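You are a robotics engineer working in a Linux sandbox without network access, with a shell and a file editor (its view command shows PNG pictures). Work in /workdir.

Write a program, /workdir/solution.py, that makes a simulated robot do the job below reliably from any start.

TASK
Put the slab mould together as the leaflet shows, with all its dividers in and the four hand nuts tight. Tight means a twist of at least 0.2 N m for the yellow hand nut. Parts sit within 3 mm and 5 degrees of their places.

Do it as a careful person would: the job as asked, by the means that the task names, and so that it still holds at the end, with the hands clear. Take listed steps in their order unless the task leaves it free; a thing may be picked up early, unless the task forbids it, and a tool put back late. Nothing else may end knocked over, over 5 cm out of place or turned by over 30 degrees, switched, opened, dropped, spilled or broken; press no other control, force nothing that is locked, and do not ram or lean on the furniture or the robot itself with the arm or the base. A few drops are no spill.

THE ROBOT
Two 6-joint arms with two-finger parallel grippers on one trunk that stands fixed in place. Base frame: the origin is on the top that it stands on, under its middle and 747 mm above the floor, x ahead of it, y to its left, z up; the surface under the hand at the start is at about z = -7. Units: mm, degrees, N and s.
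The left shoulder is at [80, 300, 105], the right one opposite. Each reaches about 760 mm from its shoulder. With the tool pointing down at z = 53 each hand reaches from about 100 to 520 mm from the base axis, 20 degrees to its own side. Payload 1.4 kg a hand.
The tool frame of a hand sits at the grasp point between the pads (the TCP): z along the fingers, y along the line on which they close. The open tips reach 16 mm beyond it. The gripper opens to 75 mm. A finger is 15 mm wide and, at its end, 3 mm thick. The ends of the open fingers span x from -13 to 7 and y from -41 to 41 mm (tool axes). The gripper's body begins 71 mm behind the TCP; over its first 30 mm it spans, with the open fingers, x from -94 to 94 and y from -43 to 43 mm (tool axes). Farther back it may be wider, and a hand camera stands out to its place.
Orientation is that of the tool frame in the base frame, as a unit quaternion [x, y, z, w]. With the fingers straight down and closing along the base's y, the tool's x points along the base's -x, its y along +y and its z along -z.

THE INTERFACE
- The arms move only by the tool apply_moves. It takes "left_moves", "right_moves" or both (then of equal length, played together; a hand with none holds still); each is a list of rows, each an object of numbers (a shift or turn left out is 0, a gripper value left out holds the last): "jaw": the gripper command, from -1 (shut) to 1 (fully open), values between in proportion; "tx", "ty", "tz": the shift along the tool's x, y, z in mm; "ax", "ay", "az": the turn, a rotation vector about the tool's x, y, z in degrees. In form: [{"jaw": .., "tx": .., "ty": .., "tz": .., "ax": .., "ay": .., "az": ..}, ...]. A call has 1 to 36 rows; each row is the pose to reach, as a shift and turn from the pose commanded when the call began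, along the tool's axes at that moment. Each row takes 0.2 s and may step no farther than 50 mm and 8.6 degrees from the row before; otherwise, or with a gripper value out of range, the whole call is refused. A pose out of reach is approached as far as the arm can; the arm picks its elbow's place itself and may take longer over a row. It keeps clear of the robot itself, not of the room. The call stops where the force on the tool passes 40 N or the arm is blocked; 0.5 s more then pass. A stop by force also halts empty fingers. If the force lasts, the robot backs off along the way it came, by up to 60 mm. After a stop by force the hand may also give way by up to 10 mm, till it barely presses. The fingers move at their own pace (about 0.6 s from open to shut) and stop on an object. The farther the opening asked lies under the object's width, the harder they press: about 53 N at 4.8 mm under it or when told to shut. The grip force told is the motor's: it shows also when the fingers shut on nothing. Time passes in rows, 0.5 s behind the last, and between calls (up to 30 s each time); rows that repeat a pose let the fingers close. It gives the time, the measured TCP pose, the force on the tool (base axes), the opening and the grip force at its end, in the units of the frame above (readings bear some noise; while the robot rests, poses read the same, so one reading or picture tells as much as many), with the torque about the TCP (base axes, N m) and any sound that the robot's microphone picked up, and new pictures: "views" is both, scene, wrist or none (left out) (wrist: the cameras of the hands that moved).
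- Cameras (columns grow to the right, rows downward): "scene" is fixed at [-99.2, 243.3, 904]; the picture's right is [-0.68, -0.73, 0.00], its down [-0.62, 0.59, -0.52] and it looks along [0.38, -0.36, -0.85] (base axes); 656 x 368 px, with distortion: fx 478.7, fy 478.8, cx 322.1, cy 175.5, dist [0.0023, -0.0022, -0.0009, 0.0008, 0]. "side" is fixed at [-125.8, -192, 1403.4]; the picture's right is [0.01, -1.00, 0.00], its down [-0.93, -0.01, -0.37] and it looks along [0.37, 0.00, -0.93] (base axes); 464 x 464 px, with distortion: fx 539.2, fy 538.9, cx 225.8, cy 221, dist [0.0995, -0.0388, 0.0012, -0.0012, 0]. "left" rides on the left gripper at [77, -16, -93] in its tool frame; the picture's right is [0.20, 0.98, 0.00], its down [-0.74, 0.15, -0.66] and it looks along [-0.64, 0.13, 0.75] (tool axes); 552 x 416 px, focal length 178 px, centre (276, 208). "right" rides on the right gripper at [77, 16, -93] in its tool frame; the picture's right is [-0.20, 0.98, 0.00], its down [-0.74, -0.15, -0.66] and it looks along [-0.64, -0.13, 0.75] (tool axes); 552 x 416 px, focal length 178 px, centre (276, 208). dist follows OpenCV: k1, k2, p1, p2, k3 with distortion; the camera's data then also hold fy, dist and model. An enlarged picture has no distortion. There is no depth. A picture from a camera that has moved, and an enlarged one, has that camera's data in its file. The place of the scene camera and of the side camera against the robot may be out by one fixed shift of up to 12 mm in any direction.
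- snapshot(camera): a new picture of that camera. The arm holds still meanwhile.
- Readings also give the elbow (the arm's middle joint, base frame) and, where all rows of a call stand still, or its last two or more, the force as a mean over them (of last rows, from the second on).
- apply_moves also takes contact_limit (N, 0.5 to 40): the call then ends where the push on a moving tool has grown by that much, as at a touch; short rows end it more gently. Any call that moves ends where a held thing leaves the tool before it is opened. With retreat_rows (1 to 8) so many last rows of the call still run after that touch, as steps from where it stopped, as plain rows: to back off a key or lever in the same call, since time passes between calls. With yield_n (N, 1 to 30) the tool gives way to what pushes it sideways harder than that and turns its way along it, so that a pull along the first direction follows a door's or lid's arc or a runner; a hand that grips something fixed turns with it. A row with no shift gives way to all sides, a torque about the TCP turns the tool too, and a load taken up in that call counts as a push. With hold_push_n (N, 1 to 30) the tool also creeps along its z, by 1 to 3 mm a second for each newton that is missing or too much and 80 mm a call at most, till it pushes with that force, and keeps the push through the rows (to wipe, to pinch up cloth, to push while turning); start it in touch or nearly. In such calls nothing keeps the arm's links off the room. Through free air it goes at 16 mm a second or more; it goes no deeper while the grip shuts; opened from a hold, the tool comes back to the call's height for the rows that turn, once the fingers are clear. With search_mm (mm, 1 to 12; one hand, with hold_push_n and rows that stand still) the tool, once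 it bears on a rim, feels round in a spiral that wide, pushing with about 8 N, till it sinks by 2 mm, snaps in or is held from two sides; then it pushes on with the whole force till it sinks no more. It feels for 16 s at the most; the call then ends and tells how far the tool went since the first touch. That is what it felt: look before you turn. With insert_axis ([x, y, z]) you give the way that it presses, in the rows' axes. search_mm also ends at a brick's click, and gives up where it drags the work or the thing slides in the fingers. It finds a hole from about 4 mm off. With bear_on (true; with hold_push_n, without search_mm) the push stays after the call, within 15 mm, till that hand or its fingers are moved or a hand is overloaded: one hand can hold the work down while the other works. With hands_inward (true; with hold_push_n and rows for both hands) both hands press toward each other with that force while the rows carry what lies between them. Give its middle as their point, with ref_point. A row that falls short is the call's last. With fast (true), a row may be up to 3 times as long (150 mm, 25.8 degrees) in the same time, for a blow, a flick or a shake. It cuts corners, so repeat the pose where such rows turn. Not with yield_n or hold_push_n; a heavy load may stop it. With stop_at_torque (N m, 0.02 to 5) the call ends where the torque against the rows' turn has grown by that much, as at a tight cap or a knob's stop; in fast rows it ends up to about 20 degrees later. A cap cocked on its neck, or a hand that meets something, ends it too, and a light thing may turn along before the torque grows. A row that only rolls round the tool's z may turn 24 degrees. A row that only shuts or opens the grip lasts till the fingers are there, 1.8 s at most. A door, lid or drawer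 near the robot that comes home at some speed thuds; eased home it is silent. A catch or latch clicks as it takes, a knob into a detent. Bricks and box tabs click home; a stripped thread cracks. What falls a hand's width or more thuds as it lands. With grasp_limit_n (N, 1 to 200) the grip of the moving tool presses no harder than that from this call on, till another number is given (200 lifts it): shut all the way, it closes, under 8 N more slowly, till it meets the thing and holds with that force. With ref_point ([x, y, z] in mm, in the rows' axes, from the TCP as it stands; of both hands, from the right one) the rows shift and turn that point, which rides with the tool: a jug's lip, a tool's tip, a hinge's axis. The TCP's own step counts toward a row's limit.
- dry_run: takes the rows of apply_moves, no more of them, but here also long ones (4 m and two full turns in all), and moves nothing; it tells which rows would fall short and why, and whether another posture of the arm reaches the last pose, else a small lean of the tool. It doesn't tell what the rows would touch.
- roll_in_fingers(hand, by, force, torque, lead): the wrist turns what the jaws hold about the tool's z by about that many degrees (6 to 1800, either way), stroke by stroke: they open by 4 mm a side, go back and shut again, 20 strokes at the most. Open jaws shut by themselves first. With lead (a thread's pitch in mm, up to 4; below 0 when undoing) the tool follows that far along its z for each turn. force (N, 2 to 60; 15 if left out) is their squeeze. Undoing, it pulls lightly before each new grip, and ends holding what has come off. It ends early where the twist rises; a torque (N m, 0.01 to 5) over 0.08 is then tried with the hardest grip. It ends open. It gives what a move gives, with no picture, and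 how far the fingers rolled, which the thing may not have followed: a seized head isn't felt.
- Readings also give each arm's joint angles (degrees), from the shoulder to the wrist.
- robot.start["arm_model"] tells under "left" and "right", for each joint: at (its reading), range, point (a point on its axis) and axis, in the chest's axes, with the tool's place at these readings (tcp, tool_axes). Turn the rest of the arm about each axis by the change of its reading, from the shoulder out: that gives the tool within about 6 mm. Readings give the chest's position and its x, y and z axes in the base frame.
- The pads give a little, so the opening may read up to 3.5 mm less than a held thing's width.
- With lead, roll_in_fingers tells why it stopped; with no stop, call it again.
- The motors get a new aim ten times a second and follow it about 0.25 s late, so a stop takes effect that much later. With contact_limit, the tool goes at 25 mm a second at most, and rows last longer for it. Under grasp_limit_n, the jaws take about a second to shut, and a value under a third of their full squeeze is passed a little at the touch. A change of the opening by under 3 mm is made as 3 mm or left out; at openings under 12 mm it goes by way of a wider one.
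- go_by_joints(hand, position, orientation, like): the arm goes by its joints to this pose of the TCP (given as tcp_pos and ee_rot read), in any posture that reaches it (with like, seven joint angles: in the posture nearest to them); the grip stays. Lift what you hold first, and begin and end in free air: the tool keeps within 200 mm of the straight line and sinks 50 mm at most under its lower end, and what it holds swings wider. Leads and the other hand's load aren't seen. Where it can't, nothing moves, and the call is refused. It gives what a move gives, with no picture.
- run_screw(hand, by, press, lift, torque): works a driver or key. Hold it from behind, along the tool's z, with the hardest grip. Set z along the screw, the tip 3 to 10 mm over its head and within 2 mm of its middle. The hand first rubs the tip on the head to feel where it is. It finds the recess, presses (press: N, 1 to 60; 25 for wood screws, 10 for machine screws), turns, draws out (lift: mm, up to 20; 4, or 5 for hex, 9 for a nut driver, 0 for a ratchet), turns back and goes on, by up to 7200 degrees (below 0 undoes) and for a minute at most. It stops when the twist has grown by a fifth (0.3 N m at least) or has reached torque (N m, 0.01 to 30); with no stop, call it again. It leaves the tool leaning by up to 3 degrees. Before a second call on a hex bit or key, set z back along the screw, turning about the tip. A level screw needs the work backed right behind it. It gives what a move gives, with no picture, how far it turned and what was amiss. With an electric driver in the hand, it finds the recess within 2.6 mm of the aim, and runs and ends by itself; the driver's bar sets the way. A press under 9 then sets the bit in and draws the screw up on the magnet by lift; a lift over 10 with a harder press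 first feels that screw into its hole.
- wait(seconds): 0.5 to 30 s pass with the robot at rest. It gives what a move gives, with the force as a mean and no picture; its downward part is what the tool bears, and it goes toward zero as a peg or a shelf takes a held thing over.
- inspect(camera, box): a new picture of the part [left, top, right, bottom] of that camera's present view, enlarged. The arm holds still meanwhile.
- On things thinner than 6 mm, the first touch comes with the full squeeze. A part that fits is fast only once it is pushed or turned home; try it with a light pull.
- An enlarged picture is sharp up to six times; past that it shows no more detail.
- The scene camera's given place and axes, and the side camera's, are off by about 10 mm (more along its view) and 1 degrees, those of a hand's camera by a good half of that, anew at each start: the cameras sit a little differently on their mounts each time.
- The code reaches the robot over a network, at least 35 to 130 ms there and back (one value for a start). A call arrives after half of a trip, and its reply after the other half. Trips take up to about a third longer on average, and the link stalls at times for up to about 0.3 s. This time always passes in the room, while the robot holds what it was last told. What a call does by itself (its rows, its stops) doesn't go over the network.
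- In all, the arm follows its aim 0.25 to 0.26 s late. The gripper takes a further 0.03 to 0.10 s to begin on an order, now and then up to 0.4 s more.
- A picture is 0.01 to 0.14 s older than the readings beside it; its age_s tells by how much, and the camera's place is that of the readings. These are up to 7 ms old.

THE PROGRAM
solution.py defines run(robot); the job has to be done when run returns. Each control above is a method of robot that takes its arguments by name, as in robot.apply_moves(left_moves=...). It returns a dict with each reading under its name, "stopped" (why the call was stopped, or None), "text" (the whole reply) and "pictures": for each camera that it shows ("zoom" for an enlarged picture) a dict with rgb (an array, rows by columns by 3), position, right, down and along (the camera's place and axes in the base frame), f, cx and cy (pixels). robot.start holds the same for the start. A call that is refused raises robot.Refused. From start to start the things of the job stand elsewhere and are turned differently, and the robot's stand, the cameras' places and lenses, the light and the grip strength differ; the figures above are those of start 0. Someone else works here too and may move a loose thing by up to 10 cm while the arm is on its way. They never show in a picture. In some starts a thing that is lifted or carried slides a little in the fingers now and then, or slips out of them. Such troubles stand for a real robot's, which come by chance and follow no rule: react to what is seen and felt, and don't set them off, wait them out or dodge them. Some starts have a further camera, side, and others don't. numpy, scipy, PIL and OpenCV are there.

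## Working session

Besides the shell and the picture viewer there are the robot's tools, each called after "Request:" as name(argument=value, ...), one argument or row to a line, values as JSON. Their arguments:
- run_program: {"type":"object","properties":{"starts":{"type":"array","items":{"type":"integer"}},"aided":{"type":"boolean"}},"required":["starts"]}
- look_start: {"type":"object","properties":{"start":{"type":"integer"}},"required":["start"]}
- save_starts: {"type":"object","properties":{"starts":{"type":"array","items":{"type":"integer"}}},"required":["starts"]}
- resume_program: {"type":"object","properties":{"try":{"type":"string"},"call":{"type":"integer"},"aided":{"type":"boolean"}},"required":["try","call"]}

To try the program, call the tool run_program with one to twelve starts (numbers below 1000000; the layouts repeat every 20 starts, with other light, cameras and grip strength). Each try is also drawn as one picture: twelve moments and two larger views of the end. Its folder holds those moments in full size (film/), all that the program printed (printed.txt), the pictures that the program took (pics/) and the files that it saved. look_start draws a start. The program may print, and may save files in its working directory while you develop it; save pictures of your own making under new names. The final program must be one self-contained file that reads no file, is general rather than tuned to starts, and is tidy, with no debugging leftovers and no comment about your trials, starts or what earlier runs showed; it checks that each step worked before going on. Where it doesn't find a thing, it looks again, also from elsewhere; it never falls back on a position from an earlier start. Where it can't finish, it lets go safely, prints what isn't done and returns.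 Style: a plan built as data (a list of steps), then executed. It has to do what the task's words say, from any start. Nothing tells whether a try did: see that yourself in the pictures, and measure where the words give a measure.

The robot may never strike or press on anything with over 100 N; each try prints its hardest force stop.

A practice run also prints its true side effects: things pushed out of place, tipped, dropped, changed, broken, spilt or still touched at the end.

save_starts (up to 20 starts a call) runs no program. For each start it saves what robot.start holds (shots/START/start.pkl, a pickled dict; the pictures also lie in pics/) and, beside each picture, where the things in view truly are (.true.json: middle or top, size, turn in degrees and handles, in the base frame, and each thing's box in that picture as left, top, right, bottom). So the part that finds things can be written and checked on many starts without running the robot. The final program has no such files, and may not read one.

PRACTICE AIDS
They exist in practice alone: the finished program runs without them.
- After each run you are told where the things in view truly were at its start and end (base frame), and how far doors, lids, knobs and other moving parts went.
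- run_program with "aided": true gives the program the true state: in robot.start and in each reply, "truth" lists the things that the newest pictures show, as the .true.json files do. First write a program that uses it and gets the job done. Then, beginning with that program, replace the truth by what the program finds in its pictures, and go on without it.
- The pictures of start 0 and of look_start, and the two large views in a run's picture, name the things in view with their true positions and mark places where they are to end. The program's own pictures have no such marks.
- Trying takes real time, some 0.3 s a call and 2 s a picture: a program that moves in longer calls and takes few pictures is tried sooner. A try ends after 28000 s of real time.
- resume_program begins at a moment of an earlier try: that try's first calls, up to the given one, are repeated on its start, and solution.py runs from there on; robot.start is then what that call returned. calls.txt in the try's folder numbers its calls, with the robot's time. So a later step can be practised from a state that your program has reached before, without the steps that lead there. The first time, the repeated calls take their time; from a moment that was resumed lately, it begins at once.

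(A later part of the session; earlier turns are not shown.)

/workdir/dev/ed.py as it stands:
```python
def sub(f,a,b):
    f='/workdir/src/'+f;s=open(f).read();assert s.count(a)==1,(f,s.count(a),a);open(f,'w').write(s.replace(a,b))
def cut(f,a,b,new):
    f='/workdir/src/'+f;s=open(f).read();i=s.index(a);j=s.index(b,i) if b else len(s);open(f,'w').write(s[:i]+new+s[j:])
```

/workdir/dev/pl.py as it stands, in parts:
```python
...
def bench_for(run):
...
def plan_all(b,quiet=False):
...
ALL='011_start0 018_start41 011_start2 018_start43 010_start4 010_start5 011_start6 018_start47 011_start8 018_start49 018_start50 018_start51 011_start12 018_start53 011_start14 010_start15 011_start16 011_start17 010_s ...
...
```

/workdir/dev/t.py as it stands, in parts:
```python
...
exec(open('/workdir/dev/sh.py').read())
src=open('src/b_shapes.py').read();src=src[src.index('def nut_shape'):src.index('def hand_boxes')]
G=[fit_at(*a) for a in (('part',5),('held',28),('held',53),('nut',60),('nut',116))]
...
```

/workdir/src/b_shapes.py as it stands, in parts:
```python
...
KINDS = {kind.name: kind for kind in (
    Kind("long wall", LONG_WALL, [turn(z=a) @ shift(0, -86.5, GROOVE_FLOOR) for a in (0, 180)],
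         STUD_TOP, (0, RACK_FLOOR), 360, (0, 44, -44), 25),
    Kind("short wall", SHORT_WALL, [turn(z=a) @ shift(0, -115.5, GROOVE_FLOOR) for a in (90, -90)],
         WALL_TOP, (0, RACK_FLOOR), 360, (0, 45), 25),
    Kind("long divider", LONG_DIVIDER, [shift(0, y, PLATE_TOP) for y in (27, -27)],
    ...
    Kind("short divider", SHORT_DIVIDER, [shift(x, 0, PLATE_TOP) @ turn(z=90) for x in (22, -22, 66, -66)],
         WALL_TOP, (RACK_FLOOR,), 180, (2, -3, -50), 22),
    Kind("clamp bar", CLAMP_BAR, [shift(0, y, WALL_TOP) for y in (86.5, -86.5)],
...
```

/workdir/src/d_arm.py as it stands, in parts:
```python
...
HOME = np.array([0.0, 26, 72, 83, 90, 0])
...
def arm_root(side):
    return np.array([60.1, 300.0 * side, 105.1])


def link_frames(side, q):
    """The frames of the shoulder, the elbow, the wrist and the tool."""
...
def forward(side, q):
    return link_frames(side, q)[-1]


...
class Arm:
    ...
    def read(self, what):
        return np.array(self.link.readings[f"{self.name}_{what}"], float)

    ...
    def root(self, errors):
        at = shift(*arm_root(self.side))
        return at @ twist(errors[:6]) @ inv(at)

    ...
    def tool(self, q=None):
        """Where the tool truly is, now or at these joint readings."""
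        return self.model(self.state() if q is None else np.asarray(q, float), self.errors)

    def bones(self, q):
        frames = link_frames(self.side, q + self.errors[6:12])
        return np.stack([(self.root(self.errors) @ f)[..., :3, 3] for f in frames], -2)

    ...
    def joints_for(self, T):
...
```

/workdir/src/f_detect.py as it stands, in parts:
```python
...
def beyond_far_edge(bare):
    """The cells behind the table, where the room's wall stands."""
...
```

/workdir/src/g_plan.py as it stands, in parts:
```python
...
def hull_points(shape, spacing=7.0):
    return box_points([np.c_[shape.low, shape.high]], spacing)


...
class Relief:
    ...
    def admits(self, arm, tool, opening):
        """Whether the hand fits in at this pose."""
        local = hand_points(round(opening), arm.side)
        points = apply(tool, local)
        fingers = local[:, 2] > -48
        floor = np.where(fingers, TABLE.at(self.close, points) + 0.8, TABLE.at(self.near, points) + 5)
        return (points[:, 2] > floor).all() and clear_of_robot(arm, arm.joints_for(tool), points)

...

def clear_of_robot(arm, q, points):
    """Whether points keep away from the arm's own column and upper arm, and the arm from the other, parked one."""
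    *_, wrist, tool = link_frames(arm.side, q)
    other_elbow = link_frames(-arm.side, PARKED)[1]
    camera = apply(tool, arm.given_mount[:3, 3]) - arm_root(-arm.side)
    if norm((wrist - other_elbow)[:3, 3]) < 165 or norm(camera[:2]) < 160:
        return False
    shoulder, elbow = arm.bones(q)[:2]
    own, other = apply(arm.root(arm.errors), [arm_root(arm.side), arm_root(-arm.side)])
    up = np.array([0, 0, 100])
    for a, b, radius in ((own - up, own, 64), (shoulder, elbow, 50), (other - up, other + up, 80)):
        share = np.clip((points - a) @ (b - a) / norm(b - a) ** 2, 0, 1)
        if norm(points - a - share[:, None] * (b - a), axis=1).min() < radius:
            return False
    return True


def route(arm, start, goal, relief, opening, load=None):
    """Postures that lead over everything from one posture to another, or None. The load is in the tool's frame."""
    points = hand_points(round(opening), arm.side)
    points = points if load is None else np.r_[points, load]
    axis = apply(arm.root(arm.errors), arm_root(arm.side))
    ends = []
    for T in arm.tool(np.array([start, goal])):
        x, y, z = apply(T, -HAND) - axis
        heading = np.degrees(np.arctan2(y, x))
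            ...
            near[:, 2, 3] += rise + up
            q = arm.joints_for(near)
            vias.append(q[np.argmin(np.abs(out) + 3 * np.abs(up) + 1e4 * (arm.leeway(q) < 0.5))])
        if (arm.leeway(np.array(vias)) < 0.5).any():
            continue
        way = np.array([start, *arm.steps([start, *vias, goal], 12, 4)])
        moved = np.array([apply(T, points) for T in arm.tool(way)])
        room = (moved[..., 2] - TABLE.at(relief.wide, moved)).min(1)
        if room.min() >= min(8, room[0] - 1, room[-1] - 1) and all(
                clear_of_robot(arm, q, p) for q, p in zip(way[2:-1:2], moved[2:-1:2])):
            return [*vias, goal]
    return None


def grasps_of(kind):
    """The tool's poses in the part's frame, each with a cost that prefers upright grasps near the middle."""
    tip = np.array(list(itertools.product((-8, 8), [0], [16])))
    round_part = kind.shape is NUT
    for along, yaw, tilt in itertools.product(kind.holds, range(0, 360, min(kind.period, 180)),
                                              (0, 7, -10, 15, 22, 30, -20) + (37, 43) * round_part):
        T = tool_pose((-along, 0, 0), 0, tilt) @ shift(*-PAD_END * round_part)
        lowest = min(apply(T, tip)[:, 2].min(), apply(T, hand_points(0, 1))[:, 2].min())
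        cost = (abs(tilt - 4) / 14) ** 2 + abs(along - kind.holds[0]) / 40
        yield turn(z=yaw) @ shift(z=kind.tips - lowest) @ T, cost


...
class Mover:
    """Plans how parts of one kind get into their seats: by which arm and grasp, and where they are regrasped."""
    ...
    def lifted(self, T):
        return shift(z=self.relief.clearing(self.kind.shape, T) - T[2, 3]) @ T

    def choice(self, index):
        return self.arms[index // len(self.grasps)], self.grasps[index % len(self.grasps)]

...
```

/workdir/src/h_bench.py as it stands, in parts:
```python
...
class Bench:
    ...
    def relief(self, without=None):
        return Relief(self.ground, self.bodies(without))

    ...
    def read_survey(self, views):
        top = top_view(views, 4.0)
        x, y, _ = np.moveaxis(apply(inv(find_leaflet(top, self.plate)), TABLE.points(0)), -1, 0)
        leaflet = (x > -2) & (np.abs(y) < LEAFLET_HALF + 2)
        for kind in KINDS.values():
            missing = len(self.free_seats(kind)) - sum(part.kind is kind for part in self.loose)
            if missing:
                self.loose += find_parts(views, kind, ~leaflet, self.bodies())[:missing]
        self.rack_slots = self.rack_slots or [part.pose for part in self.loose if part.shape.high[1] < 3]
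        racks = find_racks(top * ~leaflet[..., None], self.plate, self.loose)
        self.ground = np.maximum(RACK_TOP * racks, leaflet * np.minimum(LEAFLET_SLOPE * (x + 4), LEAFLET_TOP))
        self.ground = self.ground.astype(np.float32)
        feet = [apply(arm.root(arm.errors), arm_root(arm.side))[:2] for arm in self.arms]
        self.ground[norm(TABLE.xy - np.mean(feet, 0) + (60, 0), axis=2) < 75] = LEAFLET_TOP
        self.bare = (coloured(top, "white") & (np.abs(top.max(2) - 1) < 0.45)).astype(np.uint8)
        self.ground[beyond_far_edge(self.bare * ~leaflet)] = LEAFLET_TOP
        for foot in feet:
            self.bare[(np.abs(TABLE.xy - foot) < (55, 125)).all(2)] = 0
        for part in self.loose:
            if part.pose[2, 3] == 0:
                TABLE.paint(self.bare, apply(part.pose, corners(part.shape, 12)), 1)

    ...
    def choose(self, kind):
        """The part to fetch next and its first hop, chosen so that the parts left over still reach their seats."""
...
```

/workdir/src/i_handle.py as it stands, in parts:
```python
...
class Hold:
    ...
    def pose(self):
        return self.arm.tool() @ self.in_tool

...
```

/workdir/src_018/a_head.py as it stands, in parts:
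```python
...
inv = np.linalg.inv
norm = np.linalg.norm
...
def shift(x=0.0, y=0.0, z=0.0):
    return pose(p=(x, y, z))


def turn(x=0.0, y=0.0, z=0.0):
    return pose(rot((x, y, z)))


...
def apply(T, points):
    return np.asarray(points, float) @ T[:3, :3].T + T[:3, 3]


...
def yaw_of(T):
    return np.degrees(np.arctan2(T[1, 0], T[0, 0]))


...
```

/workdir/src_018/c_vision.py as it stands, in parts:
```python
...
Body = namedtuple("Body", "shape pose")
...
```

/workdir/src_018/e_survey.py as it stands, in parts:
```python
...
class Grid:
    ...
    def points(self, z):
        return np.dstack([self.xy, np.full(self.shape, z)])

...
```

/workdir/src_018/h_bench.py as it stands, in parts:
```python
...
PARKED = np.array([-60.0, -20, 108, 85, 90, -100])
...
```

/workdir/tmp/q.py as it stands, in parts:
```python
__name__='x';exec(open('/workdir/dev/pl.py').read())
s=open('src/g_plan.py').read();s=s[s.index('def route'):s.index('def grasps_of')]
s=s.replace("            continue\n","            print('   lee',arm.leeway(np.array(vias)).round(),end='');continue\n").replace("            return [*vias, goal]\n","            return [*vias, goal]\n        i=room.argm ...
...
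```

```bash
cd /workdir && for f in build ed fake pl rec m2 sm sh u; do echo "#### $f"; cat dev/$f.py; done; ls runs | tail -30; ls tmp | head -80
```

```text
#### build
import sys,glob
s=''.join(open(f).read() for f in sorted(glob.glob('/workdir/src/[a-y]_*.py')))
if len(sys.argv)>1:
    s=s.replace('\ndef run(robot):','\ndef real_run(robot):')+open('/workdir/dev/rec.py').read()+''.join(open(a).read() if a.endswith('.py') else a+'\n' for a in sys.argv[1:])
compile(s,'solution.py','exec');open('/workdir/solution.py','w').write(s);print(len(s.split('\n')),'lines')
#### ed
def sub(f,a,b):
    f='/workdir/src/'+f;s=open(f).read();assert s.count(a)==1,(f,s.count(a),a);open(f,'w').write(s.replace(a,b))
def cut(f,a,b,new):
    f='/workdir/src/'+f;s=open(f).read();i=s.index(a);j=s.index(b,i) if b else len(s);open(f,'w').write(s[:i]+new+s[j:])
#### fake
# dry run of the logic with an ideal fake robot and fake vision: fake.py STATE
import sys,os;os.makedirs('/workdir/tmp/f',exist_ok=True);STATE=os.path.abspath(sys.argv[1]);os.chdir('/workdir/tmp/f')
exec(compile(open('/workdir/solution.py').read(),'/workdir/solution.py','exec'))
import gzip;D=_pk.load(gzip.open(STATE))
class Fake:
    class Refused(Exception):pass
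    def __init__(s):s.T={a['name']:a['aim'] for a in D['arms']};s.w=dict(left=30,right=30);s.n=0;s.t=0;s.start=s.r()
    def r(s,stop=None):
        o=dict(stopped=stop,text='',time=s.t)
        for n,T in s.T.items():o.update({n+'_tcp_pos':T[:3,3],n+'_ee_rot':Rotation.from_matrix(T[:3,:3]).as_quat(),n+'_joint angles':np.insert(backward(SIDES[n],T),2,0),n+'_grip_width':s.w[n],n+'_wrist_force':np.zeros(3),n+'_moment':[0,0,.5]})
        return o
    def wait(s,**k):return s.r()
    def apply_moves(s,**k):
        for n in SIDES:
            P=np.eye(4);rows=k.get(n+'_moves',[]);f=3 if k.get('fast') else 1
            for r in rows:
                Q=twist([r[a] for a in ('tx','ty','tz','ax','ay','az')]);d=untwist(inv(P)@Q);assert norm(d[:3])<50*f and norm(d[3:])<8.6*f,d;P=Q
                s.w[n]=(r['jaw']+1)*37.5 or (2*B.hold.part.shape.high[1] if B.hold else 25);s.t+=.2
            s.T[n]=s.T[n]@P
        if 'stop_at_torque' in k:s.n+=1
        return s.r('torque' if 'stop_at_torque' in k and s.n%5==0 else None)
def sight(bench,arm,shape,guess,doubt):
    T=guess(bench.plate).copy()
    if doubt[5,5]>100:T[2,3]=max(BAR_TOP,T[2,3]-2)
    return bench.plate,Fit(T,doubt,1.,99)
_ph=push_home
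def push_home(*a):_ph(*a);return True
def see_part(b,a,p):return p.pose
Bench.survey=lambda *a,**k:None
REC=Rec(Fake());B=restore(REC,STATE)
for step in PLAN[2+len(B.seated):]:
    if not carry_out(B,step):break
print('end',step.words,round(REC.robot.t))
#### pl
exec(open('/workdir/dev/u.py').read())
import os
def note(*a):pass
def first_state(run):return sorted(int(x.split('_')[-1][:-3]) for x in glob.glob(f'runs/{run}/state_*.gz'))[0]
def survey_of(run):
    if run<'012':
        R,S,arms,V=survey(run);b=Bench.__new__(Bench);b.arms=list(arms.values());b.plate=S['plate']
    else:
        n=first_state(run);b=state(run,n);V=views_of(Replay(run),b,0,n)[-40:]
    b.seated={};b.rack_slots=[];b.tried=[];b.loose=[];return b,V
def bench_for(run):
    f=f'tmp/bench_{run}.pkl'
    if not os.path.exists(f):
        b,V=survey_of(run);b.read_survey(V)
        pickle.dump(([{k:v for k,v in a.__dict__.items() if k!='link'} for a in b.arms],b.plate,[(p.kind.name,p.pose) for p in b.loose],b.rack_slots,b.ground,b.bare),open(f,'wb'))
    b=Bench.__new__(Bench);b.seated={};b.tried=[];b.arms=[]
    A,b.plate,l,b.rack_slots,b.ground,b.bare=pickle.load(open(f,'rb'));b.loose=[Part(KINDS[n],p) for n,p in l]
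    for x in A:a=Arm.__new__(Arm);a.__dict__.update(x);b.arms.append(a)
    return b
def desc(h):
    yaw,lean,pitch=Rotation.from_matrix(h.grasp[:3,:3]).as_euler('ZXY',degrees=True)
    return f"{h.arm.name[0]}{wrap(180-pitch):.0f}"+(f"@{norm(h.grasp[:2,3]):.0f}" if 9<norm(h.grasp[:2,3]) else '')+('' if h.seat is not None else f">({h.goal[0,3]:.0f},{h.goal[1,3]:.0f})")
def plan_all(b,quiet=False):
    o=[]
    for k in KINDS.values():
        while b.free_seats(k):
            try:p,hops=b.choose(k)
            except Trouble as e:
                p=[p for p in b.loose if p.kind is k][0];seat=b.free_seats(k)[0];o.append(f'FAIL:{k.name}{p.pose[:3,3].round()}')
            else:
                seat=hops[-1].seat;sk=bool(np.abs(hops[0].start-p.pose).max()>1e-3)
                if not quiet or sk:o.append(sk*f'SKEW{rotvec(inv(p.pose)@hops[0].start).round()}'+''.join(map(desc,hops)))
            b.loose.remove(p);b.seated[k.name,seat]=Body(k.shape,k.seats[seat])
        if not quiet:o.append('|')
    return o
ALL='011_start0 018_start41 011_start2 018_start43 010_start4 010_start5 011_start6 018_start47 011_start8 018_start49 018_start50 018_start51 011_start12 018_start53 011_start14 010_start15 011_start16 011_start17 010_start18 018_start59'.split()
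if __name__=='__main__':
  for run in (ALL[int(sys.argv[1])::2] if len(sys.argv[1])==1 else sys.argv[1:]):
    b=bench_for(run);t=time.time();print(run[4:],len(b.loose),'edge',TABLE.xy[(b.ground[:,750]<200).nonzero()[0].max(),0,0],*plan_all(b),round(time.time()-t),'s',flush=True)
#### rec

# ======== DEV ONLY ========
import pickle as _pk, time as _time, traceback as _tb
np.set_printoptions(suppress=True,precision=2,linewidth=170)
class Rec:
    def __init__(s,robot):
        s.robot=robot;s.start=robot.start;s.Refused=robot.Refused;s.log=[];s.t0=_time.time()
        s.first=s.strip(robot.start)
    def strip(s,r):
        o=dict(r)
        if r.get('pictures'):o['pictures']={c:{k:v for k,v in p.items() if k!='rgb'} for c,p in r['pictures'].items()}
        return o
    def __getattr__(s,name):
        def f(**k):
            try:r=getattr(s.robot,name)(**k)
            except s.robot.Refused as e:
                s.log.append((name,k,{'refused':str(e)}));print('#',len(s.log),'REFUSED',e);raise
            s.log.append((name,k,s.strip(r)))
            if name not in('snapshot','inspect'):
                ex=[l for l in r['text'].split('\n') if not l.startswith(('left_','right_','chest','time','truth','head')) and 'joints allow' not in l]
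                if ex:note('#',r.get('time'),ex)
            return r
        return f
    def save(s):
        _pk.dump((s.first,s.log),open('log.pkl','wb'));_pk.dump(FITS,open('fits.pkl','wb'));print('real s',round(_time.time()-s.t0),'cpu',round(_time.process_time()),'calls',len(s.log))
def run(robot):
    global REC
    REC=Rec(robot)
    try: dev_main(REC)
    except Exception: print(_tb.format_exc()[-330:]);LOGF.write('0 trace '+_tb.format_exc().replace('\n',' | ')+'\n');LOGF.flush()
    finally: REC.save()
_View_init=View.__init__
def _vi(s,p):_View_init(s,p);s.call=len(REC.log)-1
View.__init__=_vi
def _shape(sh):
    for k in ('PLATE','STUD_SET','LONG_WALL','SHORT_WALL','LONG_DIVIDER','SHORT_DIVIDER','CLAMP_BAR','NUT'):
        if globals()[k] is sh:return k
    return sh.boxes
def note(*a):
    o=[];imgs=B=None
    for x in a:
        if isinstance(x,Fit):o.append(f'sup {x.support:.2f} n {x.count}'+(f' sd {np.sqrt(np.diag(x.cov))}' if not a[0].startswith('mould') else ''));FITS.append((len(REC.log),a[0],x.pose,imgs,B))
        elif isinstance(x,list) and x and isinstance(x[0],View):imgs=[(v.call,v.pose,[(_shape(s.shape),s.pose) for s in v.screens]) for v in x]
        elif isinstance(x,list) and x and isinstance(x[0],Body):B=[(_shape(s.shape),s.pose) for s in x]
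        else:o.append(str(np.round(x,2)) if isinstance(x,(float,np.ndarray)) else str(x))
    LOGF.write(' '.join([str(len(REC.log)),*o]).replace('\n','')+'\n');LOGF.flush()
LOGF=open('notes.txt','w')
FITS=[]
def dump(b,tag):
    if b.ground is None:return
    d=dict(camera_shifts=b.camera_shifts,fixed=b.link.fixed_cameras,plate=b.plate,seated={k:v.pose for k,v in b.seated.items()},loose=[(p.kind.name,p.pose) for p in b.loose],rack_slots=b.rack_slots,ground=b.ground.astype(np.float16),bare=b.bare,
      arms=[{k:v for k,v in a.__dict__.items() if k!='link'} for a in b.arms])
    import gzip;_pk.dump(d,gzip.open(f'state_{len(REC.log)}.gz','wb'));_pk.dump(FITS,open('fits.pkl','wb'));note('=== STATE',tag,b.link.readings['time'])
def restore(robot,path):
    import gzip;d=_pk.load(gzip.open(path));b=Bench.__new__(Bench);b.link=Link.__new__(Link);b.link.robot=robot;b.link.readings=dict(robot.start);b.link.fixed_cameras=d.get('fixed',['scene']);b.arms=[]
    b.link.act('wait',seconds=.5)
    for x in d['arms']:a=Arm.__new__(Arm);a.__dict__.update(x);a.link=b.link;a.cast=x['cast'] if 'cast' in x else np.median(x['greys'],0);b.arms.append(a)
    b.plate=d['plate'];b.seated={k:Body(KINDS[k[0]].shape,v) for k,v in d['seated'].items()};b.loose=[Part(KINDS[n],p) for n,p in d['loose']]
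    b.rack_slots=d['rack_slots'];b.ground=d['ground'].astype(np.float32);b.bare=d['bare'];b.tried=[];b.camera_shifts=d.get('camera_shifts',{});b.hold=None;return b
#### m2
def dev_main(robot):
    if 'STATE' not in globals():return real_run(robot)
    b=restore(robot,STATE)
    for step in PLAN[2+len(b.seated):]:
        if not carry_out(b,step):break
#### sm
import sys,glob,re
for run in sys.argv[1:]:
  for d in sorted(glob.glob(f'/workdir/runs/{run}*')):
    print(d.split('/')[-1]);o=''
    for l in open(d+'/notes.txt'):
        w=l.split()
        if w[1]=='hop':o+=f"\n {w[0]} {w[2][0]}{w[3][0]} {w[4][0]}"+('(stop)' if 'None' in l else '')
        elif w[1]=='part':o+=f" p{w[3]}"
        elif w[1]=='held':
            v=[float(x) for x in re.findall(r'\[(.*?)\]',l)[-1].split()];h=f"h{float(w[2]):.2f}({v[0]:.1f},{v[2]:.1f},{v[4]:.1f})"
        elif w[1]=='lined':o+=' '+h
        elif w[1]=='at':
            v=[float(x) for x in re.findall(r'\[(.*?)\]',l)[0].split()];o+=f" M({v[2]:.0f},{v[5]:.0f})"
        elif w[1]=='end':
            v=[float(x) for x in re.findall(r'\[(.*?)\]',l)[0].split()];o+=f" E({v[0]:.1f},{v[1]:.1f},{v[4]:.1f}|{v[2]:.1f},{v[5]:.1f}){h[1:5]}"
        elif w[1]=='left':
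            v=[float(x) for x in re.findall(r'\[(.*?)\]',l)[0].split()];o+=f" L({v[0]:.1f},{v[1]:.1f},{v[4]:.1f}|{v[2]:.1f},{v[5]:.1f}){sup}"
        elif w[1]=='sight':sup=w[3]
        elif 'torque grew' in l:pass
        elif w[1] in('#','!'):o+=' '+' '.join(w[2:])[:170]
    print(o[1:])
#### sh
exec(open('/workdir/dev/u.py').read())
# sh.py RUN name:call[:viewidx,..] ...
R=Replay(sys.argv[1]);F=pickle.load(open(R.dir+'/fits.pkl','rb'));ims=[]
def body(s,p):return Body(globals()[s] if isinstance(s,str) else Shape(None,s),p)
def fit_at(name,n):
    f=[f for f in F if f[0]==n and f[1].startswith(name)][-1];V=[]
    for call,P,sc in f[3]:
        v=View(list(R.get(call)['pictures'].values())[0]);v.pose=P;v.screens=[body(*s) for s in sc];V.append(v)
    return V,[body(*b) for b in f[4]],f[2]
if len(sys.argv)>2:
  for a in sys.argv[2:]:
    name,n,*sel=a.split(':');V,B,X=fit_at(name,int(n))
    ims+=[draw(v,B,X,txt=a) for j,v in enumerate(V) if not sel or str(j) in sel[0]]
  mont(ims,3 if len(ims)>4 or len(ims)==3 else 2)
#### u
import sys,glob,pickle,json,time
for _f in sorted(glob.glob('/workdir/src/[a-y]_*.py')): exec(compile(open(_f).read(),_f,'exec'))
np.set_printoptions(suppress=True,linewidth=170,precision=2)
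def load(path):
    d=json.load(open(path+'.json'));d['rgb']=cv2.imread(path+'.png')[:,:,::-1].copy();return View(d)
def mont(ims,c,out='/workdir/tmp/a.png'):
    h=max(i.shape[0] for i in ims);w=max(i.shape[1] for i in ims);o=[]
    for i in ims:
        a=np.zeros((h,w,3),np.uint8);a[:i.shape[0],:i.shape[1]]=i;o.append(a)
    while len(o)%c:o.append(o[0]*0)
    cv2.imwrite(out,np.vstack([np.hstack(o[i:i+c]) for i in range(0,len(o),c)]))
def img(v,k=1,gamma=1): return np.clip(cv2.resize((v.rgb[:,:,::-1]/255)**gamma*255,None,fx=k,fy=k,interpolation=cv2.INTER_CUBIC),0,255).astype(np.uint8)
def dots(im,px,col=(0,255,0),k=1,r=10):
    for p in px:
        if np.abs(p).max()<5000:cv2.circle(im,tuple(np.round(((p+.5)*k-.5)*16).astype(int).tolist()),r,col,-1,cv2.LINE_AA,4)
    return im
def draw(v,bodies,X,im=None,k=1,txt=None):
    if im is None: im=img(v,k)
    e=Edges(v,bodies,X)
    if len(e.points):
        pl,st=e.candidates(3,2);ok=np.abs(pl).min(1)<.8
        dots(im,e.pixels[ok],(0,255,0),k);dots(im,e.pixels[~ok],(0,0,255),k)
    if txt:cv2.putText(im,txt,(3,14),0,.5,(0,255,255),1)
    return im
def rect(v,X,z,x0,x1,y0,y1,k,axes=(0,1,2)):
    A,B=np.meshgrid(np.arange(x0,x1,1/k),np.arange(y1,y0,-1/k));P=np.zeros(A.shape+(3,));P[...,axes[0]]=A;P[...,axes[1]]=B;P[...,axes[2]]=z
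    px=v.project(apply(X,P));return (v.colours(px)[:,:,::-1]*v.shows(px,0)[...,None]).astype(np.uint8).copy()
def bundle(groups,make,g,free,rounds=3,pri=None):
    """groups: list of [views,X]; make(g)->Shape with the same cut topology."""
    g=np.array(g,float)
    for it in range(rounds):
        sh=make(g);B=[Body(sh,np.eye(4))];H=np.eye(len(free))*1e-2;b=np.zeros(len(free));dc=[];sup=[]
        for j in free:
            e=g.copy();e[j]+=.01;dc.append([(c2-c)/.01 for c,c2 in zip(cuts(sh),cuts(make(e)))])
        for G in groups:
            f=fit_pose(G[0],B,G[1],spread(2,2,2,1,1,1),search=False);G[1]=f.pose;sup.append(f.support);A=[];r=[];w=[]
            for v in G[0]:
                e=Edges(v,B,G[1])
                if not len(e.points):continue
                m,J=e.offsets(G[1]);gap,wt=nearest_steps(*e.candidates(4,3),m,1.5 if it<rounds-2 else .8)
                Jg=np.stack([(J[:,:3]*np.stack([np.interp(e.points[:,a],cuts(sh)[a],d[a]) for a in range(3)],1)).sum(1) for d in dc],1)
                A.append(np.c_[J,Jg]);r.append(gap);w.append(wt)
            if not A:continue
            A,r,w=map(np.concatenate,(A,r,w));M=A.T@(A*w[:,None]);y=A.T@(w*r);K=M[6:,:6]@inv(M[:6,:6]+np.eye(6)*1e-2)
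            H+=M[6:,6:]-K@M[:6,6:];b+=y[6:]-K@y[:6]
        g[free]+=np.linalg.solve(H,b);print(g,round(np.mean(sup),3))
    print('sd',np.sqrt(np.diag(inv(H))));return g
def cuts(sh): return [np.unique(sh.boxes[:,a].round(6)) for a in range(3)]
def pv(l): return View(list(l['pics'].values())[0])
def grid(im,x0,y1,k,st=5):
    for a in range(-1000,1000,st):
        X=int(round((a-x0)*k));Y=int(round((y1-a)*k))
        if 0<=X<im.shape[1]:im[::5,X]=(255,0,0);cv2.putText(im,str(a),(X,10),0,.35,(0,255,0))
        if 0<=Y<im.shape[0]:im[Y,::5]=(255,0,0);cv2.putText(im,str(a),(0,Y),0,.35,(0,255,0))
    return im
class Replay:
    """Plays a recorded run back, call by call."""
    class Refused(Exception):pass
    def __init__(s,run):
        s.dir=glob.glob(f'/workdir/runs/{run}*')[0];s.start,s.log=pickle.load(open(s.dir+'/log.pkl','rb'));s.i=0
        fs=sorted(glob.glob(s.dir+'/pics/*.png'),key=lambda f:int(f.split('/')[-1].split('_')[0]))
        idx=[i for i,l in enumerate(s.log) if l[2].get('pictures')];s.files=dict(zip(idx,fs[-len(idx):]))
    def get(s,i):
        r=dict(s.log[i][2])
        if i in s.files:r['pictures']={c:dict(p,rgb=cv2.imread(s.files[i])[:,:,::-1].copy()) for c,p in r['pictures'].items()}
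        return r
    def __getattr__(s,name):
        def f(**k):
            assert s.log[s.i][0]==name,(s.i,s.log[s.i][0],name);s.i+=1;return s.get(s.i-1)
        return f
def offline_arm(name,d):
    a=Arm.__new__(Arm);a.name=name;a.side=SIDES[name];a.given_mount=d['mount'];a.errors=d['errors'];a.errors_cov=d['cov'];a.sightings=[(s,shift(z=3)@c,w) for s,c,w in d['sightings']];a.tips=list(d['tips']);a.jaw=75.;a.calibrate();return a
def survey(run):
    R=Replay(run);S=pickle.load(open(R.dir+'/survey.pkl','rb'));arms={n:offline_arm(n,S[n]) for n in SIDES};V=[]
    for n,a in arms.items():
        for i,st,op in S[n]['V']:
            v=View(list(R.get(i)['pictures'].values())[0]);v.state,v.opening,v.arm=st,op,a;a.place_view(v);V.append(v)
    for a in arms.values():
        a.cast=colour_cast([v for v in V[::2] if v.arm is a],S['plate'])
        for v in V:
            if v.arm is a:v.rgb/=a.cast
    return R,S,arms,V
import gzip
def state(run,n):
    d=pickle.load(gzip.open(f'/workdir/runs/{run}/state_{n}.gz'));b=Bench.__new__(Bench);b.arms=[]
    for x in d['arms']:a=Arm.__new__(Arm);a.__dict__.update(x);b.arms.append(a)
    for a in b.arms:a.calibrate()
    b.plate=d['plate'];b.seated={k:Body(KINDS[k[0]].shape,v) for k,v in d['seated'].items()};b.loose=[Part(KINDS[n],p) for n,p in d['loose']]
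    b.rack_slots=d['rack_slots'];b.ground=d['ground'].astype(np.float32);b.bare=d['bare'];b.camera_shifts=d.get('camera_shifts',{});b.hold=None;b.tried=[];return b
def views_of(R,b,i0,i1):
    class L:readings=dict(R.start)
    V=[]
    for a in b.arms:a.link=L
    for i in range(i1):
        if i>=i0 and R.log[i][0] in('snapshot','inspect') and R.log[i][1]['camera'] in SIDES:
            a=b.arms[R.log[i][1]['camera']=='right'];v=View(list(R.get(i)['pictures'].values())[0]);v.state,v.opening,v.call=a.state(),a.opening(),i;v.rgb/=a.cast;a.place_view(v);V.append(v)
        elif R.log[i][0] not in('snapshot','inspect'):L.readings.update(R.log[i][2])
    return V
011_start2
011_start6
011_start8
012_start14
012_start18
013_start14
014_start0
014_start14
014_start18
014_start4
015_start14
016_start14
017_start41
017_start43
017_start47
017_start49
017_start50
017_start51
017_start53
017_start59
018_start41
018_start43
018_start47
018_start49
018_start50
018_start51
018_start53
018_start59
019_start41
020_start51
a.png
a0.png
a1.png
arm0.pkl
b.png
base_fit.pkl
bench_010_start15.pkl
bench_010_start18.pkl
bench_010_start4.pkl
bench_010_start5.pkl
bench_011_start0.pkl
bench_011_start12.pkl
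bench_011_start14.pkl
bench_011_start16.pkl
bench_011_start17.pkl
bench_011_start2.pkl
bench_011_start6.pkl
bench_011_start8.pkl
bench_018_start41.pkl
bench_018_start43.pkl
bench_018_start47.pkl
bench_018_start49.pkl
bench_018_start50.pkl
bench_018_start51.pkl
bench_018_start53.pkl
bench_018_start59.pkl
e.py
f
k5_018_start41.pkl
k5_018_start51.pkl
o2
p0.txt
p1.txt
plan.png
q.py
scenes0.png
scenes1.png
sides.png
t.py
t2.py
top_010_start15.png
top_010_start18.png
top_010_start4.png
top_010_start5.png
top_011_start0.png
top_011_start12.png
top_011_start14.png
top_011_start16.png
top_011_start17.png
top_011_start2.png
top_011_start6.png
top_011_start8.png
```

```bash
cd /workdir && cat > tmp/e.py <<'EOF'
exec(open('/workdir/dev/ed.py').read())
sub('h_bench.py','beyond_far_edge(self.bare * ~leaflet)','beyond_far_edge(self.bare * ~leaflet.any(0))')
sub('b_shapes.py','(2, -3, -50), 22)','(2, -3, -50, 50), 22)')
sub('g_plan.py','(0, 7, -10, 15, 22, 30, -20) + (37, 43) * round_part','(0, 7, -10, 15, 22, 30, -20, 37) + (43,) * round_part')
cut('g_plan.py','def clear_of_robot','def route','''def room_from_robot(arm, q, points):
    """What points have to spare toward the arm's own column and upper arm, and the arm toward the other, parked one."""
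    *_, wrist, tool = link_frames(arm.side, q)
    other_elbow = link_frames(-arm.side, PARKED)[1]
    camera = apply(tool, arm.given_mount[:3, 3]) - arm_root(-arm.side)
    rooms = [norm((wrist - other_elbow)[:3, 3]) - 165, norm(camera[:2]) - 160]
    shoulder, elbow = arm.bones(q)[:2]
    own, other = apply(arm.root(arm.errors), [arm_root(arm.side), arm_root(-arm.side)])
    up = np.array([0, 0, 100])
    for a, b, radius in ((own - up, own, 64), (shoulder, elbow, 50), (other - up, other + up, 80)):
        share = np.clip((points - a) @ (b - a) / norm(b - a) ** 2, 0, 1)
        rooms.append(norm(points - a - share[:, None] * (b - a), axis=1).min() - radius)
    return np.array(rooms)


''')
sub('g_plan.py','return (points[:, 2] > floor).all() and clear_of_robot(arm, arm.joints_for(tool), points)','return (points[:, 2] > floor).all() and (room_from_robot(arm, arm.joints_for(tool), points) > 0).all()')
sub('g_plan.py','''        if room.min() >= min(8, room[0] - 1, room[-1] - 1) and all(
                clear_of_robot(arm, q, p) for q, p in zip(way[2:-1:2], moved[2:-1:2])):
            return [*vias, goal]
''','''        least = np.minimum(np.min([room_from_robot(arm, way[i], moved[i]) for i in (0, -1)], 0) - 2, 0)
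        if room.min() >= min(8, room[0] - 1, room[-1] - 1) and all(
                (room_from_robot(arm, q, p) >= least).all() for q, p in zip(way[2:-1:2], moved[2:-1:2])):
            return [*vias, goal]
''')
EOF
python3 tmp/e.py && rm tmp/bench_011_start17.pkl && time python3 dev/pl.py 011_start17 010_start4 018_start59
```

```text
start17 16 edge 734.0 r7 r7@44 | r7 r7>(260,-410)r7 | l15 l15@44 | l15 r15 r0@50 l15 | r7 r15 | l7 l7 r37 l7>(230,-80)r7 | 11 s
start4 16 edge 736.0 r15 r-10 | r7 r7>(170,40)l7 | l15 l15 | l15 l15 l22 l37 | r7 r15 | l7 l7 l7>(170,40)r7 l7>(170,40)r7 | 21 s
start59 16 edge 756.0 r22 FAIL:long wall[ 298. -314.    8.] | r7 r30@45 | l7 l7 | l15 l15 l15 l15 | r7 r15 | l7 l7 r15 l22 | 81 s
real	2m13.884s
user	2m10.524s
sys	0m0.956s
```

```bash
cd /workdir && cat > tmp/t.py <<'EOF'
import sys;sys.argv=['x'];__name__='x'
exec(open('/workdir/dev/pl.py').read())
b=bench_for('018_start59');k=KINDS['long wall']
for p in b.loose:
    if p.kind is k:print(p.pose[:3,3],yaw_of(p.pose))
print(b.plate[:3,3],yaw_of(b.plate))
p,h=b.choose(k);print(p.pose[:3,3],h[-1].seat);b.loose.remove(p);b.seated[k.name,h[-1].seat]=Body(k.shape,k.seats[h[-1].seat])
p=[p for p in b.loose if p.kind is k][0]
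fb=Mover.first_block;n=[0]
def f(self,places,chain):
    r=fb(self,places,chain);n[0]+=1
    if n[0]<25:
        arm,g=self.choice(r[1]) if r else (None,None)
        print([(a,g,c,places[c][:2,3].round(),round(yaw_of(places[c]))) for a,g,c in chain],r, r and self.relief.admits(arm,places[r[0]]@g,31))
    else:raise SystemExit
    return r
Mover.first_block=f
b.choose(k)
EOF
python3 tmp/t.py; grep -E " hop " runs/018_start59/notes.txt | head -5
```

```text
[ 297.96 -313.77    8.  ] -5.964404318425215
[ 303.15 -272.53    8.  ] -6.148759285061367
[333.15  21.13   0.  ] 87.91612683767164
[ 303.15 -272.53    8.  ] 0
[(0, 49, 544, array([305.,  62.]), 58), (544, 1, 1, array([247.,  24.]), -92)] (544, 49) True
[(0, 48, 158, array([ 200., -590.]), 178), (158, 57, 1, array([247.,  24.]), -92)] (158, 48) True
[(0, 48, 160, array([ 200., -560.]), 178), (160, 57, 1, array([247.,  24.]), -92)] (160, 48) True
[(0, 48, 482, array([ 530., -350.]), 103), (482, 57, 1, array([247.,  24.]), -92)] (482, 48) True
[(0, 49, 159, array([ 200., -590.]), -2), (159, 56, 1, array([247.,  24.]), -92)] (159, 49) True
[(0, 49, 482, array([ 530., -350.]), 103), (482, 57, 1, array([247.,  24.]), -92)] (482, 49) True
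[(0, 49, 483, array([ 530., -350.]), -77), (483, 57, 1, array([247.,  24.]), -92)] (483, 49) True
[(0, 48, 486, array([ 530., -290.]), 118), (486, 57, 1, array([247.,  24.]), -92)] (486, 48) True
[(0, 48, 159, array([ 200., -590.]), -2), (159, 56, 1, array([247.,  24.]), -92)] (159, 48) True
[(0, 51, 544, array([305.,  62.]), 58), (544, 1, 1, array([247.,  24.]), -92)] (544, 51) True
[(0, 49, 161, array([ 200., -560.]), -2), (161, 56, 1, array([247.,  24.]), -92)] (161, 49) True
[(0, 49, 545, array([305.,  62.]), 73), (545, 1, 1, array([247.,  24.]), -92)] (545, 49) True
[(0, 48, 161, array([ 200., -560.]), -2), (161, 56, 1, array([247.,  24.]), -92)] (161, 48) True
[(0, 48, 483, array([ 530., -350.]), -77), (483, 57, 1, array([247.,  24.]), -92)] (483, 48) True
[(0, 49, 487, array([ 530., -290.]), -62), (487, 57, 1, array([247.,  24.]), -92)] (487, 49) True
[(0, 49, 486, array([ 530., -290.]), 118), (486, 57, 1, array([247.,  24.]), -92)] (486, 49) True
[(0, 49, 535, array([333.,  21.]), 73), (535, 0, 1, array([247.,  24.]), -92)] (535, 49) True
[(0, 50, 158, array([ 200., -590.]), 178), (158, 57, 1, array([247.,  24.]), -92)] (158, 50) True
[(0, 51, 483, array([ 530., -350.]), -77), (483, 57, 1, array([247.,  24.]), -92)] (483, 51) True
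[(0, 50, 160, array([ 200., -560.]), 178), (160, 57, 1, array([247.,  24.]), -92)] (160, 50) True
[(0, 49, 158, array([ 200., -590.]), 178), (158, 57, 1, array([247.,  24.]), -92)] (158, 49) True
[(0, 51, 159, array([ 200., -590.]), -2), (159, 56, 1, array([247.,  24.]), -92)] (159, 51) True
[(0, 80, 160, array([ 200., -560.]), 178), (160, 57, 1, array([247.,  24.]), -92)] (160, 80) True
[(0, 48, 484, array([ 530., -320.]), 118), (484, 57, 1, array([247.,  24.]), -92)] (484, 48) True
140 hop long wall right [  0.     0.    42.65   0.   -15.     0.  ] 0 [419.59  17.98  12.  ]
394 hop long wall right [ 0.    0.   41.92  0.   -7.    0.  ] None [303.88  62.01  20.  ]
409 hop long wall left [ 0.    0.   41.92  0.   -7.    0.  ] 1 [245.87  24.23  12.  ]
472 hop short wall right [ 0.    0.   41.92  0.   -7.    0.  ] 1 [328.18 -95.22  12.  ]
533 hop short wall right [ 0.    0.   43.19  0.   10.    0.  ] 0 [336.76 136.12  12.  ]
```

```bash
cd /workdir && cat > tmp/t.py <<'EOF'
import sys;sys.argv=['x'];__name__='x'
exec(open('/workdir/dev/pl.py').read())
b=bench_for('018_start59');k=KINDS['long wall']
p,h=b.choose(k);b.loose.remove(p);b.seated[k.name,h[-1].seat]=Body(k.shape,k.seats[h[-1].seat])
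p=[p for p in b.loose if p.kind is k][0]
m=Mover(b.arms,k,b.relief(p),[]);arm,g=m.choice(49)
A,B=[arm.joints_for(m.lifted(T)@g) for T in (p.pose,shift(305,62,20)@turn(z=58))]
print(A,B,apply(arm.root(arm.errors),arm_root(-1)))
rr=room_from_robot
def room_from_robot(a,q,P):
    r=rr(a,q,P);print(q.round(),a.tool(q)[:3,3].round(),r.round());return r
print(route(arm,A,B,m.relief,15,apply(inv(g),hull_points(k.shape))))
EOF
python3 tmp/t.py
```

```text
[ -5.6   -6.93 121.74  54.73  88.67   3.88] [57.34 38.2  64.12 66.28 88.12  2.92] [  81.11 -294.73  107.03]
[ -6.  -7. 122.  55.  89.   4.] [ 298. -314.   78.] [459. 447.   3.   2. 507.]
[57. 38. 64. 66. 88.  3.] [305.  62.  74.] [157. 179. 206. 140. 195.]
[ -6.  -7. 117.  59.  89.   4.] [ 300. -314.   98.] [460. 447.   4.  -2. 508.]
[ -6.  -7. 122.  55.  89.   4.] [ 298. -314.   78.] [459. 447.   3.   2. 507.]
[57. 38. 64. 66. 88.  3.] [305.  62.  74.] [157. 179. 206. 140. 195.]
[ -6.  -7. 117.  60.  89.   4.] [ 301. -314.  101.] [460. 448.   5.  -1. 508.]
[ -6.  -7. 122.  55.  89.   4.] [ 298. -314.   78.] [459. 447.   3.   2. 507.]
[57. 38. 64. 66. 88.  3.] [305.  62.  74.] [157. 179. 206. 140. 195.]
[ -6.  -7. 117.  60.  89.   4.] [ 300. -314.  101.] [460. 448.   5.  -1. 508.]
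[ -6.  -7. 122.  55.  89.   4.] [ 298. -314.   78.] [459. 447.   3.   2. 507.]
[57. 38. 64. 66. 88.  3.] [305.  62.  74.] [157. 179. 206. 140. 195.]
[ -6.  -7. 117.  60.  89.   4.] [ 301. -314.  101.] [460. 448.   6.  -0. 508.]
[ -6.  -7. 122.  55.  89.   4.] [ 298. -314.   78.] [459. 447.   3.   2. 507.]
[57. 38. 64. 66. 88.  3.] [305.  62.  74.] [157. 179. 206. 140. 195.]
None
```

```bash
cd /workdir && cat > tmp/e.py <<'EOF'
exec(open('/workdir/dev/ed.py').read())
sub('g_plan.py','for i in (0, -1)], 0) - 2, 0)','for i in (0, -1)], 0) - 7, 0)')
EOF
python3 tmp/e.py && cat > dev/pert.py <<'EOF'
import sys;half=int(sys.argv[1]);seeds=[int(s) for s in sys.argv[2].split(',')];sel=sys.argv[3:];__name__='x'
exec(open('/workdir/dev/pl.py').read())
# perturbs joint offsets and the stand of the robot against the table
for run in (sel or ALL[half::2]):
  for seed in seeds:
    b=bench_for(run);rng=np.random.default_rng(seed*100+ALL.index(run));t=time.time()
    if seed:
      d=rng.uniform(-1,1,3)*(14,14,8);m=np.mean([a.errors[:3] for a in b.arms],0)
      for a in b.arms:
        a.errors=a.errors.copy();a.errors[:3]+=d;a.errors[6:12]=rng.uniform(-1,1,6)*(1.5,1.5,1.5,4.5,4.5,4.5)
    print(run[4:],seed,*plan_all(b,quiet=seed>0),round(time.time()-t),'s',flush=True)
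EOF
(OMP_NUM_THREADS=1 OPENBLAS_NUM_THREADS=1 python3 dev/pert.py 0 0 > tmp/p0.txt 2>&1 &  OMP_NUM_THREADS=1 OPENBLAS_NUM_THREADS=1 python3 dev/pert.py 1 0 > tmp/p1.txt 2>&1; wait); cat tmp/p0.txt tmp/p1.txt
cat > tmp/t.py <<'EOF'
import sys;sys.argv=['x'];__name__='x'
exec(open('/workdir/dev/pl.py').read())
for r in ALL:
    b=bench_for(r);print(r[4:],*[a.errors[[0,1,2,6,7,8,9,10,11]].round(1) for a in b.arms])
EOF
python3 tmp/t.py
```

```text
start0 0 r15 r15@44>(200,190)l22 | r7 r7 | l22@44 l22@44 | r15 r15 r22 l22 | r7 r7 | r7 l15 r15 SKEW[ 0.  0. 20.]l43>(170,40)r22 | 16 s
start2 0 r7 r7>(252,-16)l7 | r7 r-10 | l7 l15 | l7 l15 l15 l22 | r7 r7 | l0 l7 l15>(140,130)r7 l30>(140,130)r7 | 18 s
start4 0 r15 r-10 | r7 r7>(170,40)l7 | l15 l15 | l15 l15 l22 l37 | r7 r15 | l7 l7 l7>(170,40)r7 l7>(170,40)r7 | 20 s
start6 0 r22 r7>(140,-530)r7 | r7 r30@45 | l7 l7 | l15 l15 l15 l15 | r7 r15@35 | l7 l7 l22 l30>(140,-50)r7 | 13 s
start8 0 r15 r0@44 | r7 r0>(200,100)l7 | l15 l15@44 | l15 l22 r22 l37 | r7 r7 | l7 l15 r30 l7>(140,70)r7 | 20 s
start50 0 r15 r7>(285,-79)r7 | r7 r7>(140,10)l7 | l7 l15 | l15 l15 l15 l30 | r7 r15 | l7 l7 l7>(140,10)r7 l22>(140,-50)r7 | 17 s
start12 0 r7 r0@44 | r7 r7 | l15@44 l22@44 | l15 r15 r0@50 l-10@50 | r7 r7 | l7 l15 r30 l7>(140,-20)r7 | 23 s
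start14 0 r7 r22@44 | r7 r7>(140,10)l7 | l7 l7 | l7 l0 l15 l15 | r7 r15@70 | l7 l7 l-20 l30 | 11 s
start16 0 r15@44 r7>(140,-560)r7 | r7 r7>(140,-50)l7 | l7 l7 | l7 l7 l15 l15 | r7 r15 | l7 l7 l-10 SKEW[ 0.  0. 20.]l37>(170,-170)r7 | 14 s
start18 0 l7 l15 | l7@45 l7 | l7 l0 | l15 l15 l15 l15 | l15@70 r30@70 | l7 l7 l15 l30 | 9 s
start41 0 r22@44 r0>(500,-170)r7 | r7 l7 | l7 l7 | l7 l7 l7 l7 | r7 r15@35 | l0 l7 l15 l30 | 12 s
start43 0 r22 r7>(250,96)l7 | r7 r37 | l7 l7 | l15 l15 l15 l15 | r7 r15 | l7 l0 l7 SKEW[-6.  0. -0.]l-20>(140,430)l7>(140,-140)r7 | 54 s
start5 0 l7 l0 | l0 l7 | l7 l15 | l15 l15 l15 l15 | l-10@35 r37 | l7 l0 SKEW[ -6. -10.   0.]l43>(140,550)l0 SKEW[ 6.  1. 20.]l43>(140,550)l7 | 20 s
start47 0 r7 r22 | r7 r7>(140,10)l7 | l7 l7 | l15 l15 l15 l15 | r7 r15 | l0 l7 l7 l37 | 11 s
start49 0 r30 r7>(170,-230)r15 | r7 r7>(140,-20)l7 | l7 l7 | l7 l15 l15 l15 | r7 r22@35 | l7 l0 l7 l0>(140,10)r15 | 15 s
start51 0 r22@44 r0>(500,-410)r15 | r7 r7>(140,-20)l7 | l7 l7 | l0 l15 l15 l15 | r7 r15@70 | l0 l7 l7 l30 | 13 s
start53 0 r7 r0@44>(256,-94)r7 | r7 r0 | l7 l15 | l15 l15 l15 r0@50 | r7 r7 | r7 l7 l0 l22>(200,130)r0 | 13 s
start15 0 r7 r15 | r7 l37@45 | l7 l15 | l15 l15 l15 l15 | r7 r15 | l0 l7 l37 l0>(140,-50)r7 | 11 s
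start17 0 r7 r7@44 | r7 r7>(260,-410)r7 | l15 l15@44 | l15 r15 r0@50 l15 | r7 r15 | l7 l7 r37 l7>(230,-80)r7 | 11 s
start59 0 r22 r7>(305,62)l7 | r7 r30@45 | l7 l7 | l15 l15 l15 l15 | r7 r15 | l7 l7 r15 l22 | 11 s
start0 [-8.3 17.2  5.9 -1.8 -0.3 -0.1 -0.2 -2.2  5.8] [-40.4  10.5  10.3   0.8  -0.5   0.8  -7.1  -0.5  -3. ]
start41 [32.   0.6 -3.5 -0.1  0.1 -0.1  5.7 -0.7  0.7] [11.  -4.3  1.2 -0.2 -0.1  0.   0.4 -1.3  2.2]
start2 [-9.7  6.   0.9 -0.3  0.1 -0.1  2.  -1.1  0.9] [-13.8   4.9   1.1   0.2   0.5  -0.1   0.1  -0.4   0.3]
start43 [-10.6  10.1   3.2   0.1   0.3  -0.2   1.1   0.4   0.8] [-21.   11.8   4.7  -0.1  -0.2   0.   -1.4  -0.8  -3.7]
start4 [20.3 30.2  0.5 -0.   0.3  0.2  1.6  0.3  0.5] [14.4 28.9  1.6  0.   0.4 -0.   0.  -0.4  2.2]
start5 [-11.    7.2  -1.9   0.1  -0.1   0.8   1.4  -1.3  -0.6] [-28.6   2.7  -1.5  -1.2  -0.   -0.2  -1.7  -0.7   4.4]
start6 [ 4.  -3.   1.   0.1 -0.2 -0.4  0.4  3.6 -3.1] [-17.9  -1.4   4.3  -1.2  -0.7  -0.3  -3.3  -1.2   6.2]
start47 [11.3  7.2 -1.1  0.  -0.3  0.4  2.2 -0.  -1.1] [-0.   4.6  0.2 -0.3 -0.1  0.3 -0.8 -1.6  4.3]
start8 [19.1 30.3  1.7 -0.6  0.2 -0.4  0.2 -1.6  3.3] [ 8.7 24.7  3.1 -0.6 -0.2  0.  -1.8 -3.5 -0.9]
start49 [  8.3 -13.5  -3.5  -0.1  -0.1  -0.    2.3   1.7  -2.8] [-6.2 -6.1  0.2 -0.1  0.   0.4 -1.2 -0.1 -4.3]
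start50 [-29.7  -0.4  -1.6   0.    0.3  -0.5  -0.3  -0.2  -0.9] [-19.6  -0.3  -1.4  -0.1   0.4   0.5   1.6   0.2   0.9]
start51 [-15.2 -35.2   5.2   0.3   0.4  -0.3  -2.3  -0.   -0.8] [-13.9 -32.1   4.6  -0.3  -0.3   0.4  -1.2  -0.3  -2.6]
start12 [-12.7  14.2   4.6   0.1   0.1  -0.3   2.8  -2.2   1.8] [-13.   13.8   5.   -0.2   0.7   0.1   2.9  -1.2  -6.7]
start53 [ 2.5 -5.6 -0.2  0.1 -0.3  0.2  0.3  1.6 -1. ] [ 9.  -2.9  0.4  0.2 -0.2  0.5  1.5  1.   1.3]
start14 [-1.5 -1.   6.1  0.2  0.1  0.4  1.5  2.4  0.6] [-19.6   1.4   7.8  -0.1  -0.4   0.2  -2.4   0.3   2.3]
start15 [ -5.6 -28.8   6.5   0.3   0.2  -0.3  -0.9   1.8  -3.6] [  5.  -28.    7.2  -0.5   0.1   0.5   1.9  -1.4   4.2]
start16 [-10.8 -10.    8.7   0.1   0.2   0.3  -2.6   0.6  -2.1] [ 6.  -4.   2.  -0.1 -0.3 -0.3  2.5  0.5  0. ]
start17 [ 76.8 -16.4   7.4   0.6   0.2   1.    1.4   2.2  -1.1] [ 78.9 -11.1  -0.3  -0.3   0.7   0.3   5.1   1.   -0.4]
start18 [18.2 -8.2 -0.8  0.7  0.6 -0.4  4.   0.9 -0.2] [-2.1 -5.7 -0.4  0.1 -0.1 -0.7  0.2  1.7  1.5]
start59 [-3.7  0.3  4.7  0.   0.   0.1 -1.5  1.2  1. ] [21.   5.3  1.9  0.  -0.3  0.4  3.6  1.  -3.2]
```

```bash
cd /workdir && cat > dev/pert.py <<'EOF'
import sys;half=int(sys.argv[1]);seeds=[int(s) for s in sys.argv[2].split(',')];sel=sys.argv[3:];__name__='x'
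exec(open('/workdir/dev/pl.py').read())
# perturbs joint offsets and the stand of the robot against the table
def home(a):return (forward(a.side,HOME+a.errors[6:12])-forward(a.side,HOME))[:3,3]
def perturbed(run,seed):
    b=bench_for(run);rng=np.random.default_rng(seed*100+ALL.index(run))
    if seed:
      d=rng.uniform(-1,1,3)*(4,4,8)
      for a in b.arms:
        a.errors=a.errors.copy();h=home(a);a.errors[6:12]=rng.normal(size=6)*(.5,.3,.4,2.8,1.7,3);a.errors[:3]+=d+h-home(a)
    return b
if half<2:
 for run in (sel or ALL[half::2]):
  for seed in seeds:
    b=perturbed(run,seed);t=time.time()
    print(run[4:],seed,*plan_all(b,quiet=seed>0),round(time.time()-t),'s',flush=True)
EOF
export OMP_NUM_THREADS=1 OPENBLAS_NUM_THREADS=1; (python3 dev/pert.py 0 1,2,3 > tmp/p0.txt 2>&1 &  python3 dev/pert.py 1 1,2,3 > tmp/p1.txt 2>&1; wait); grep -E "FAIL|SKEW|rror" tmp/p0.txt tmp/p1.txt
```

```text
Still running in the background as job /tmp/bash_jobs.1000/62577bdbf663 (pid 5301).
```

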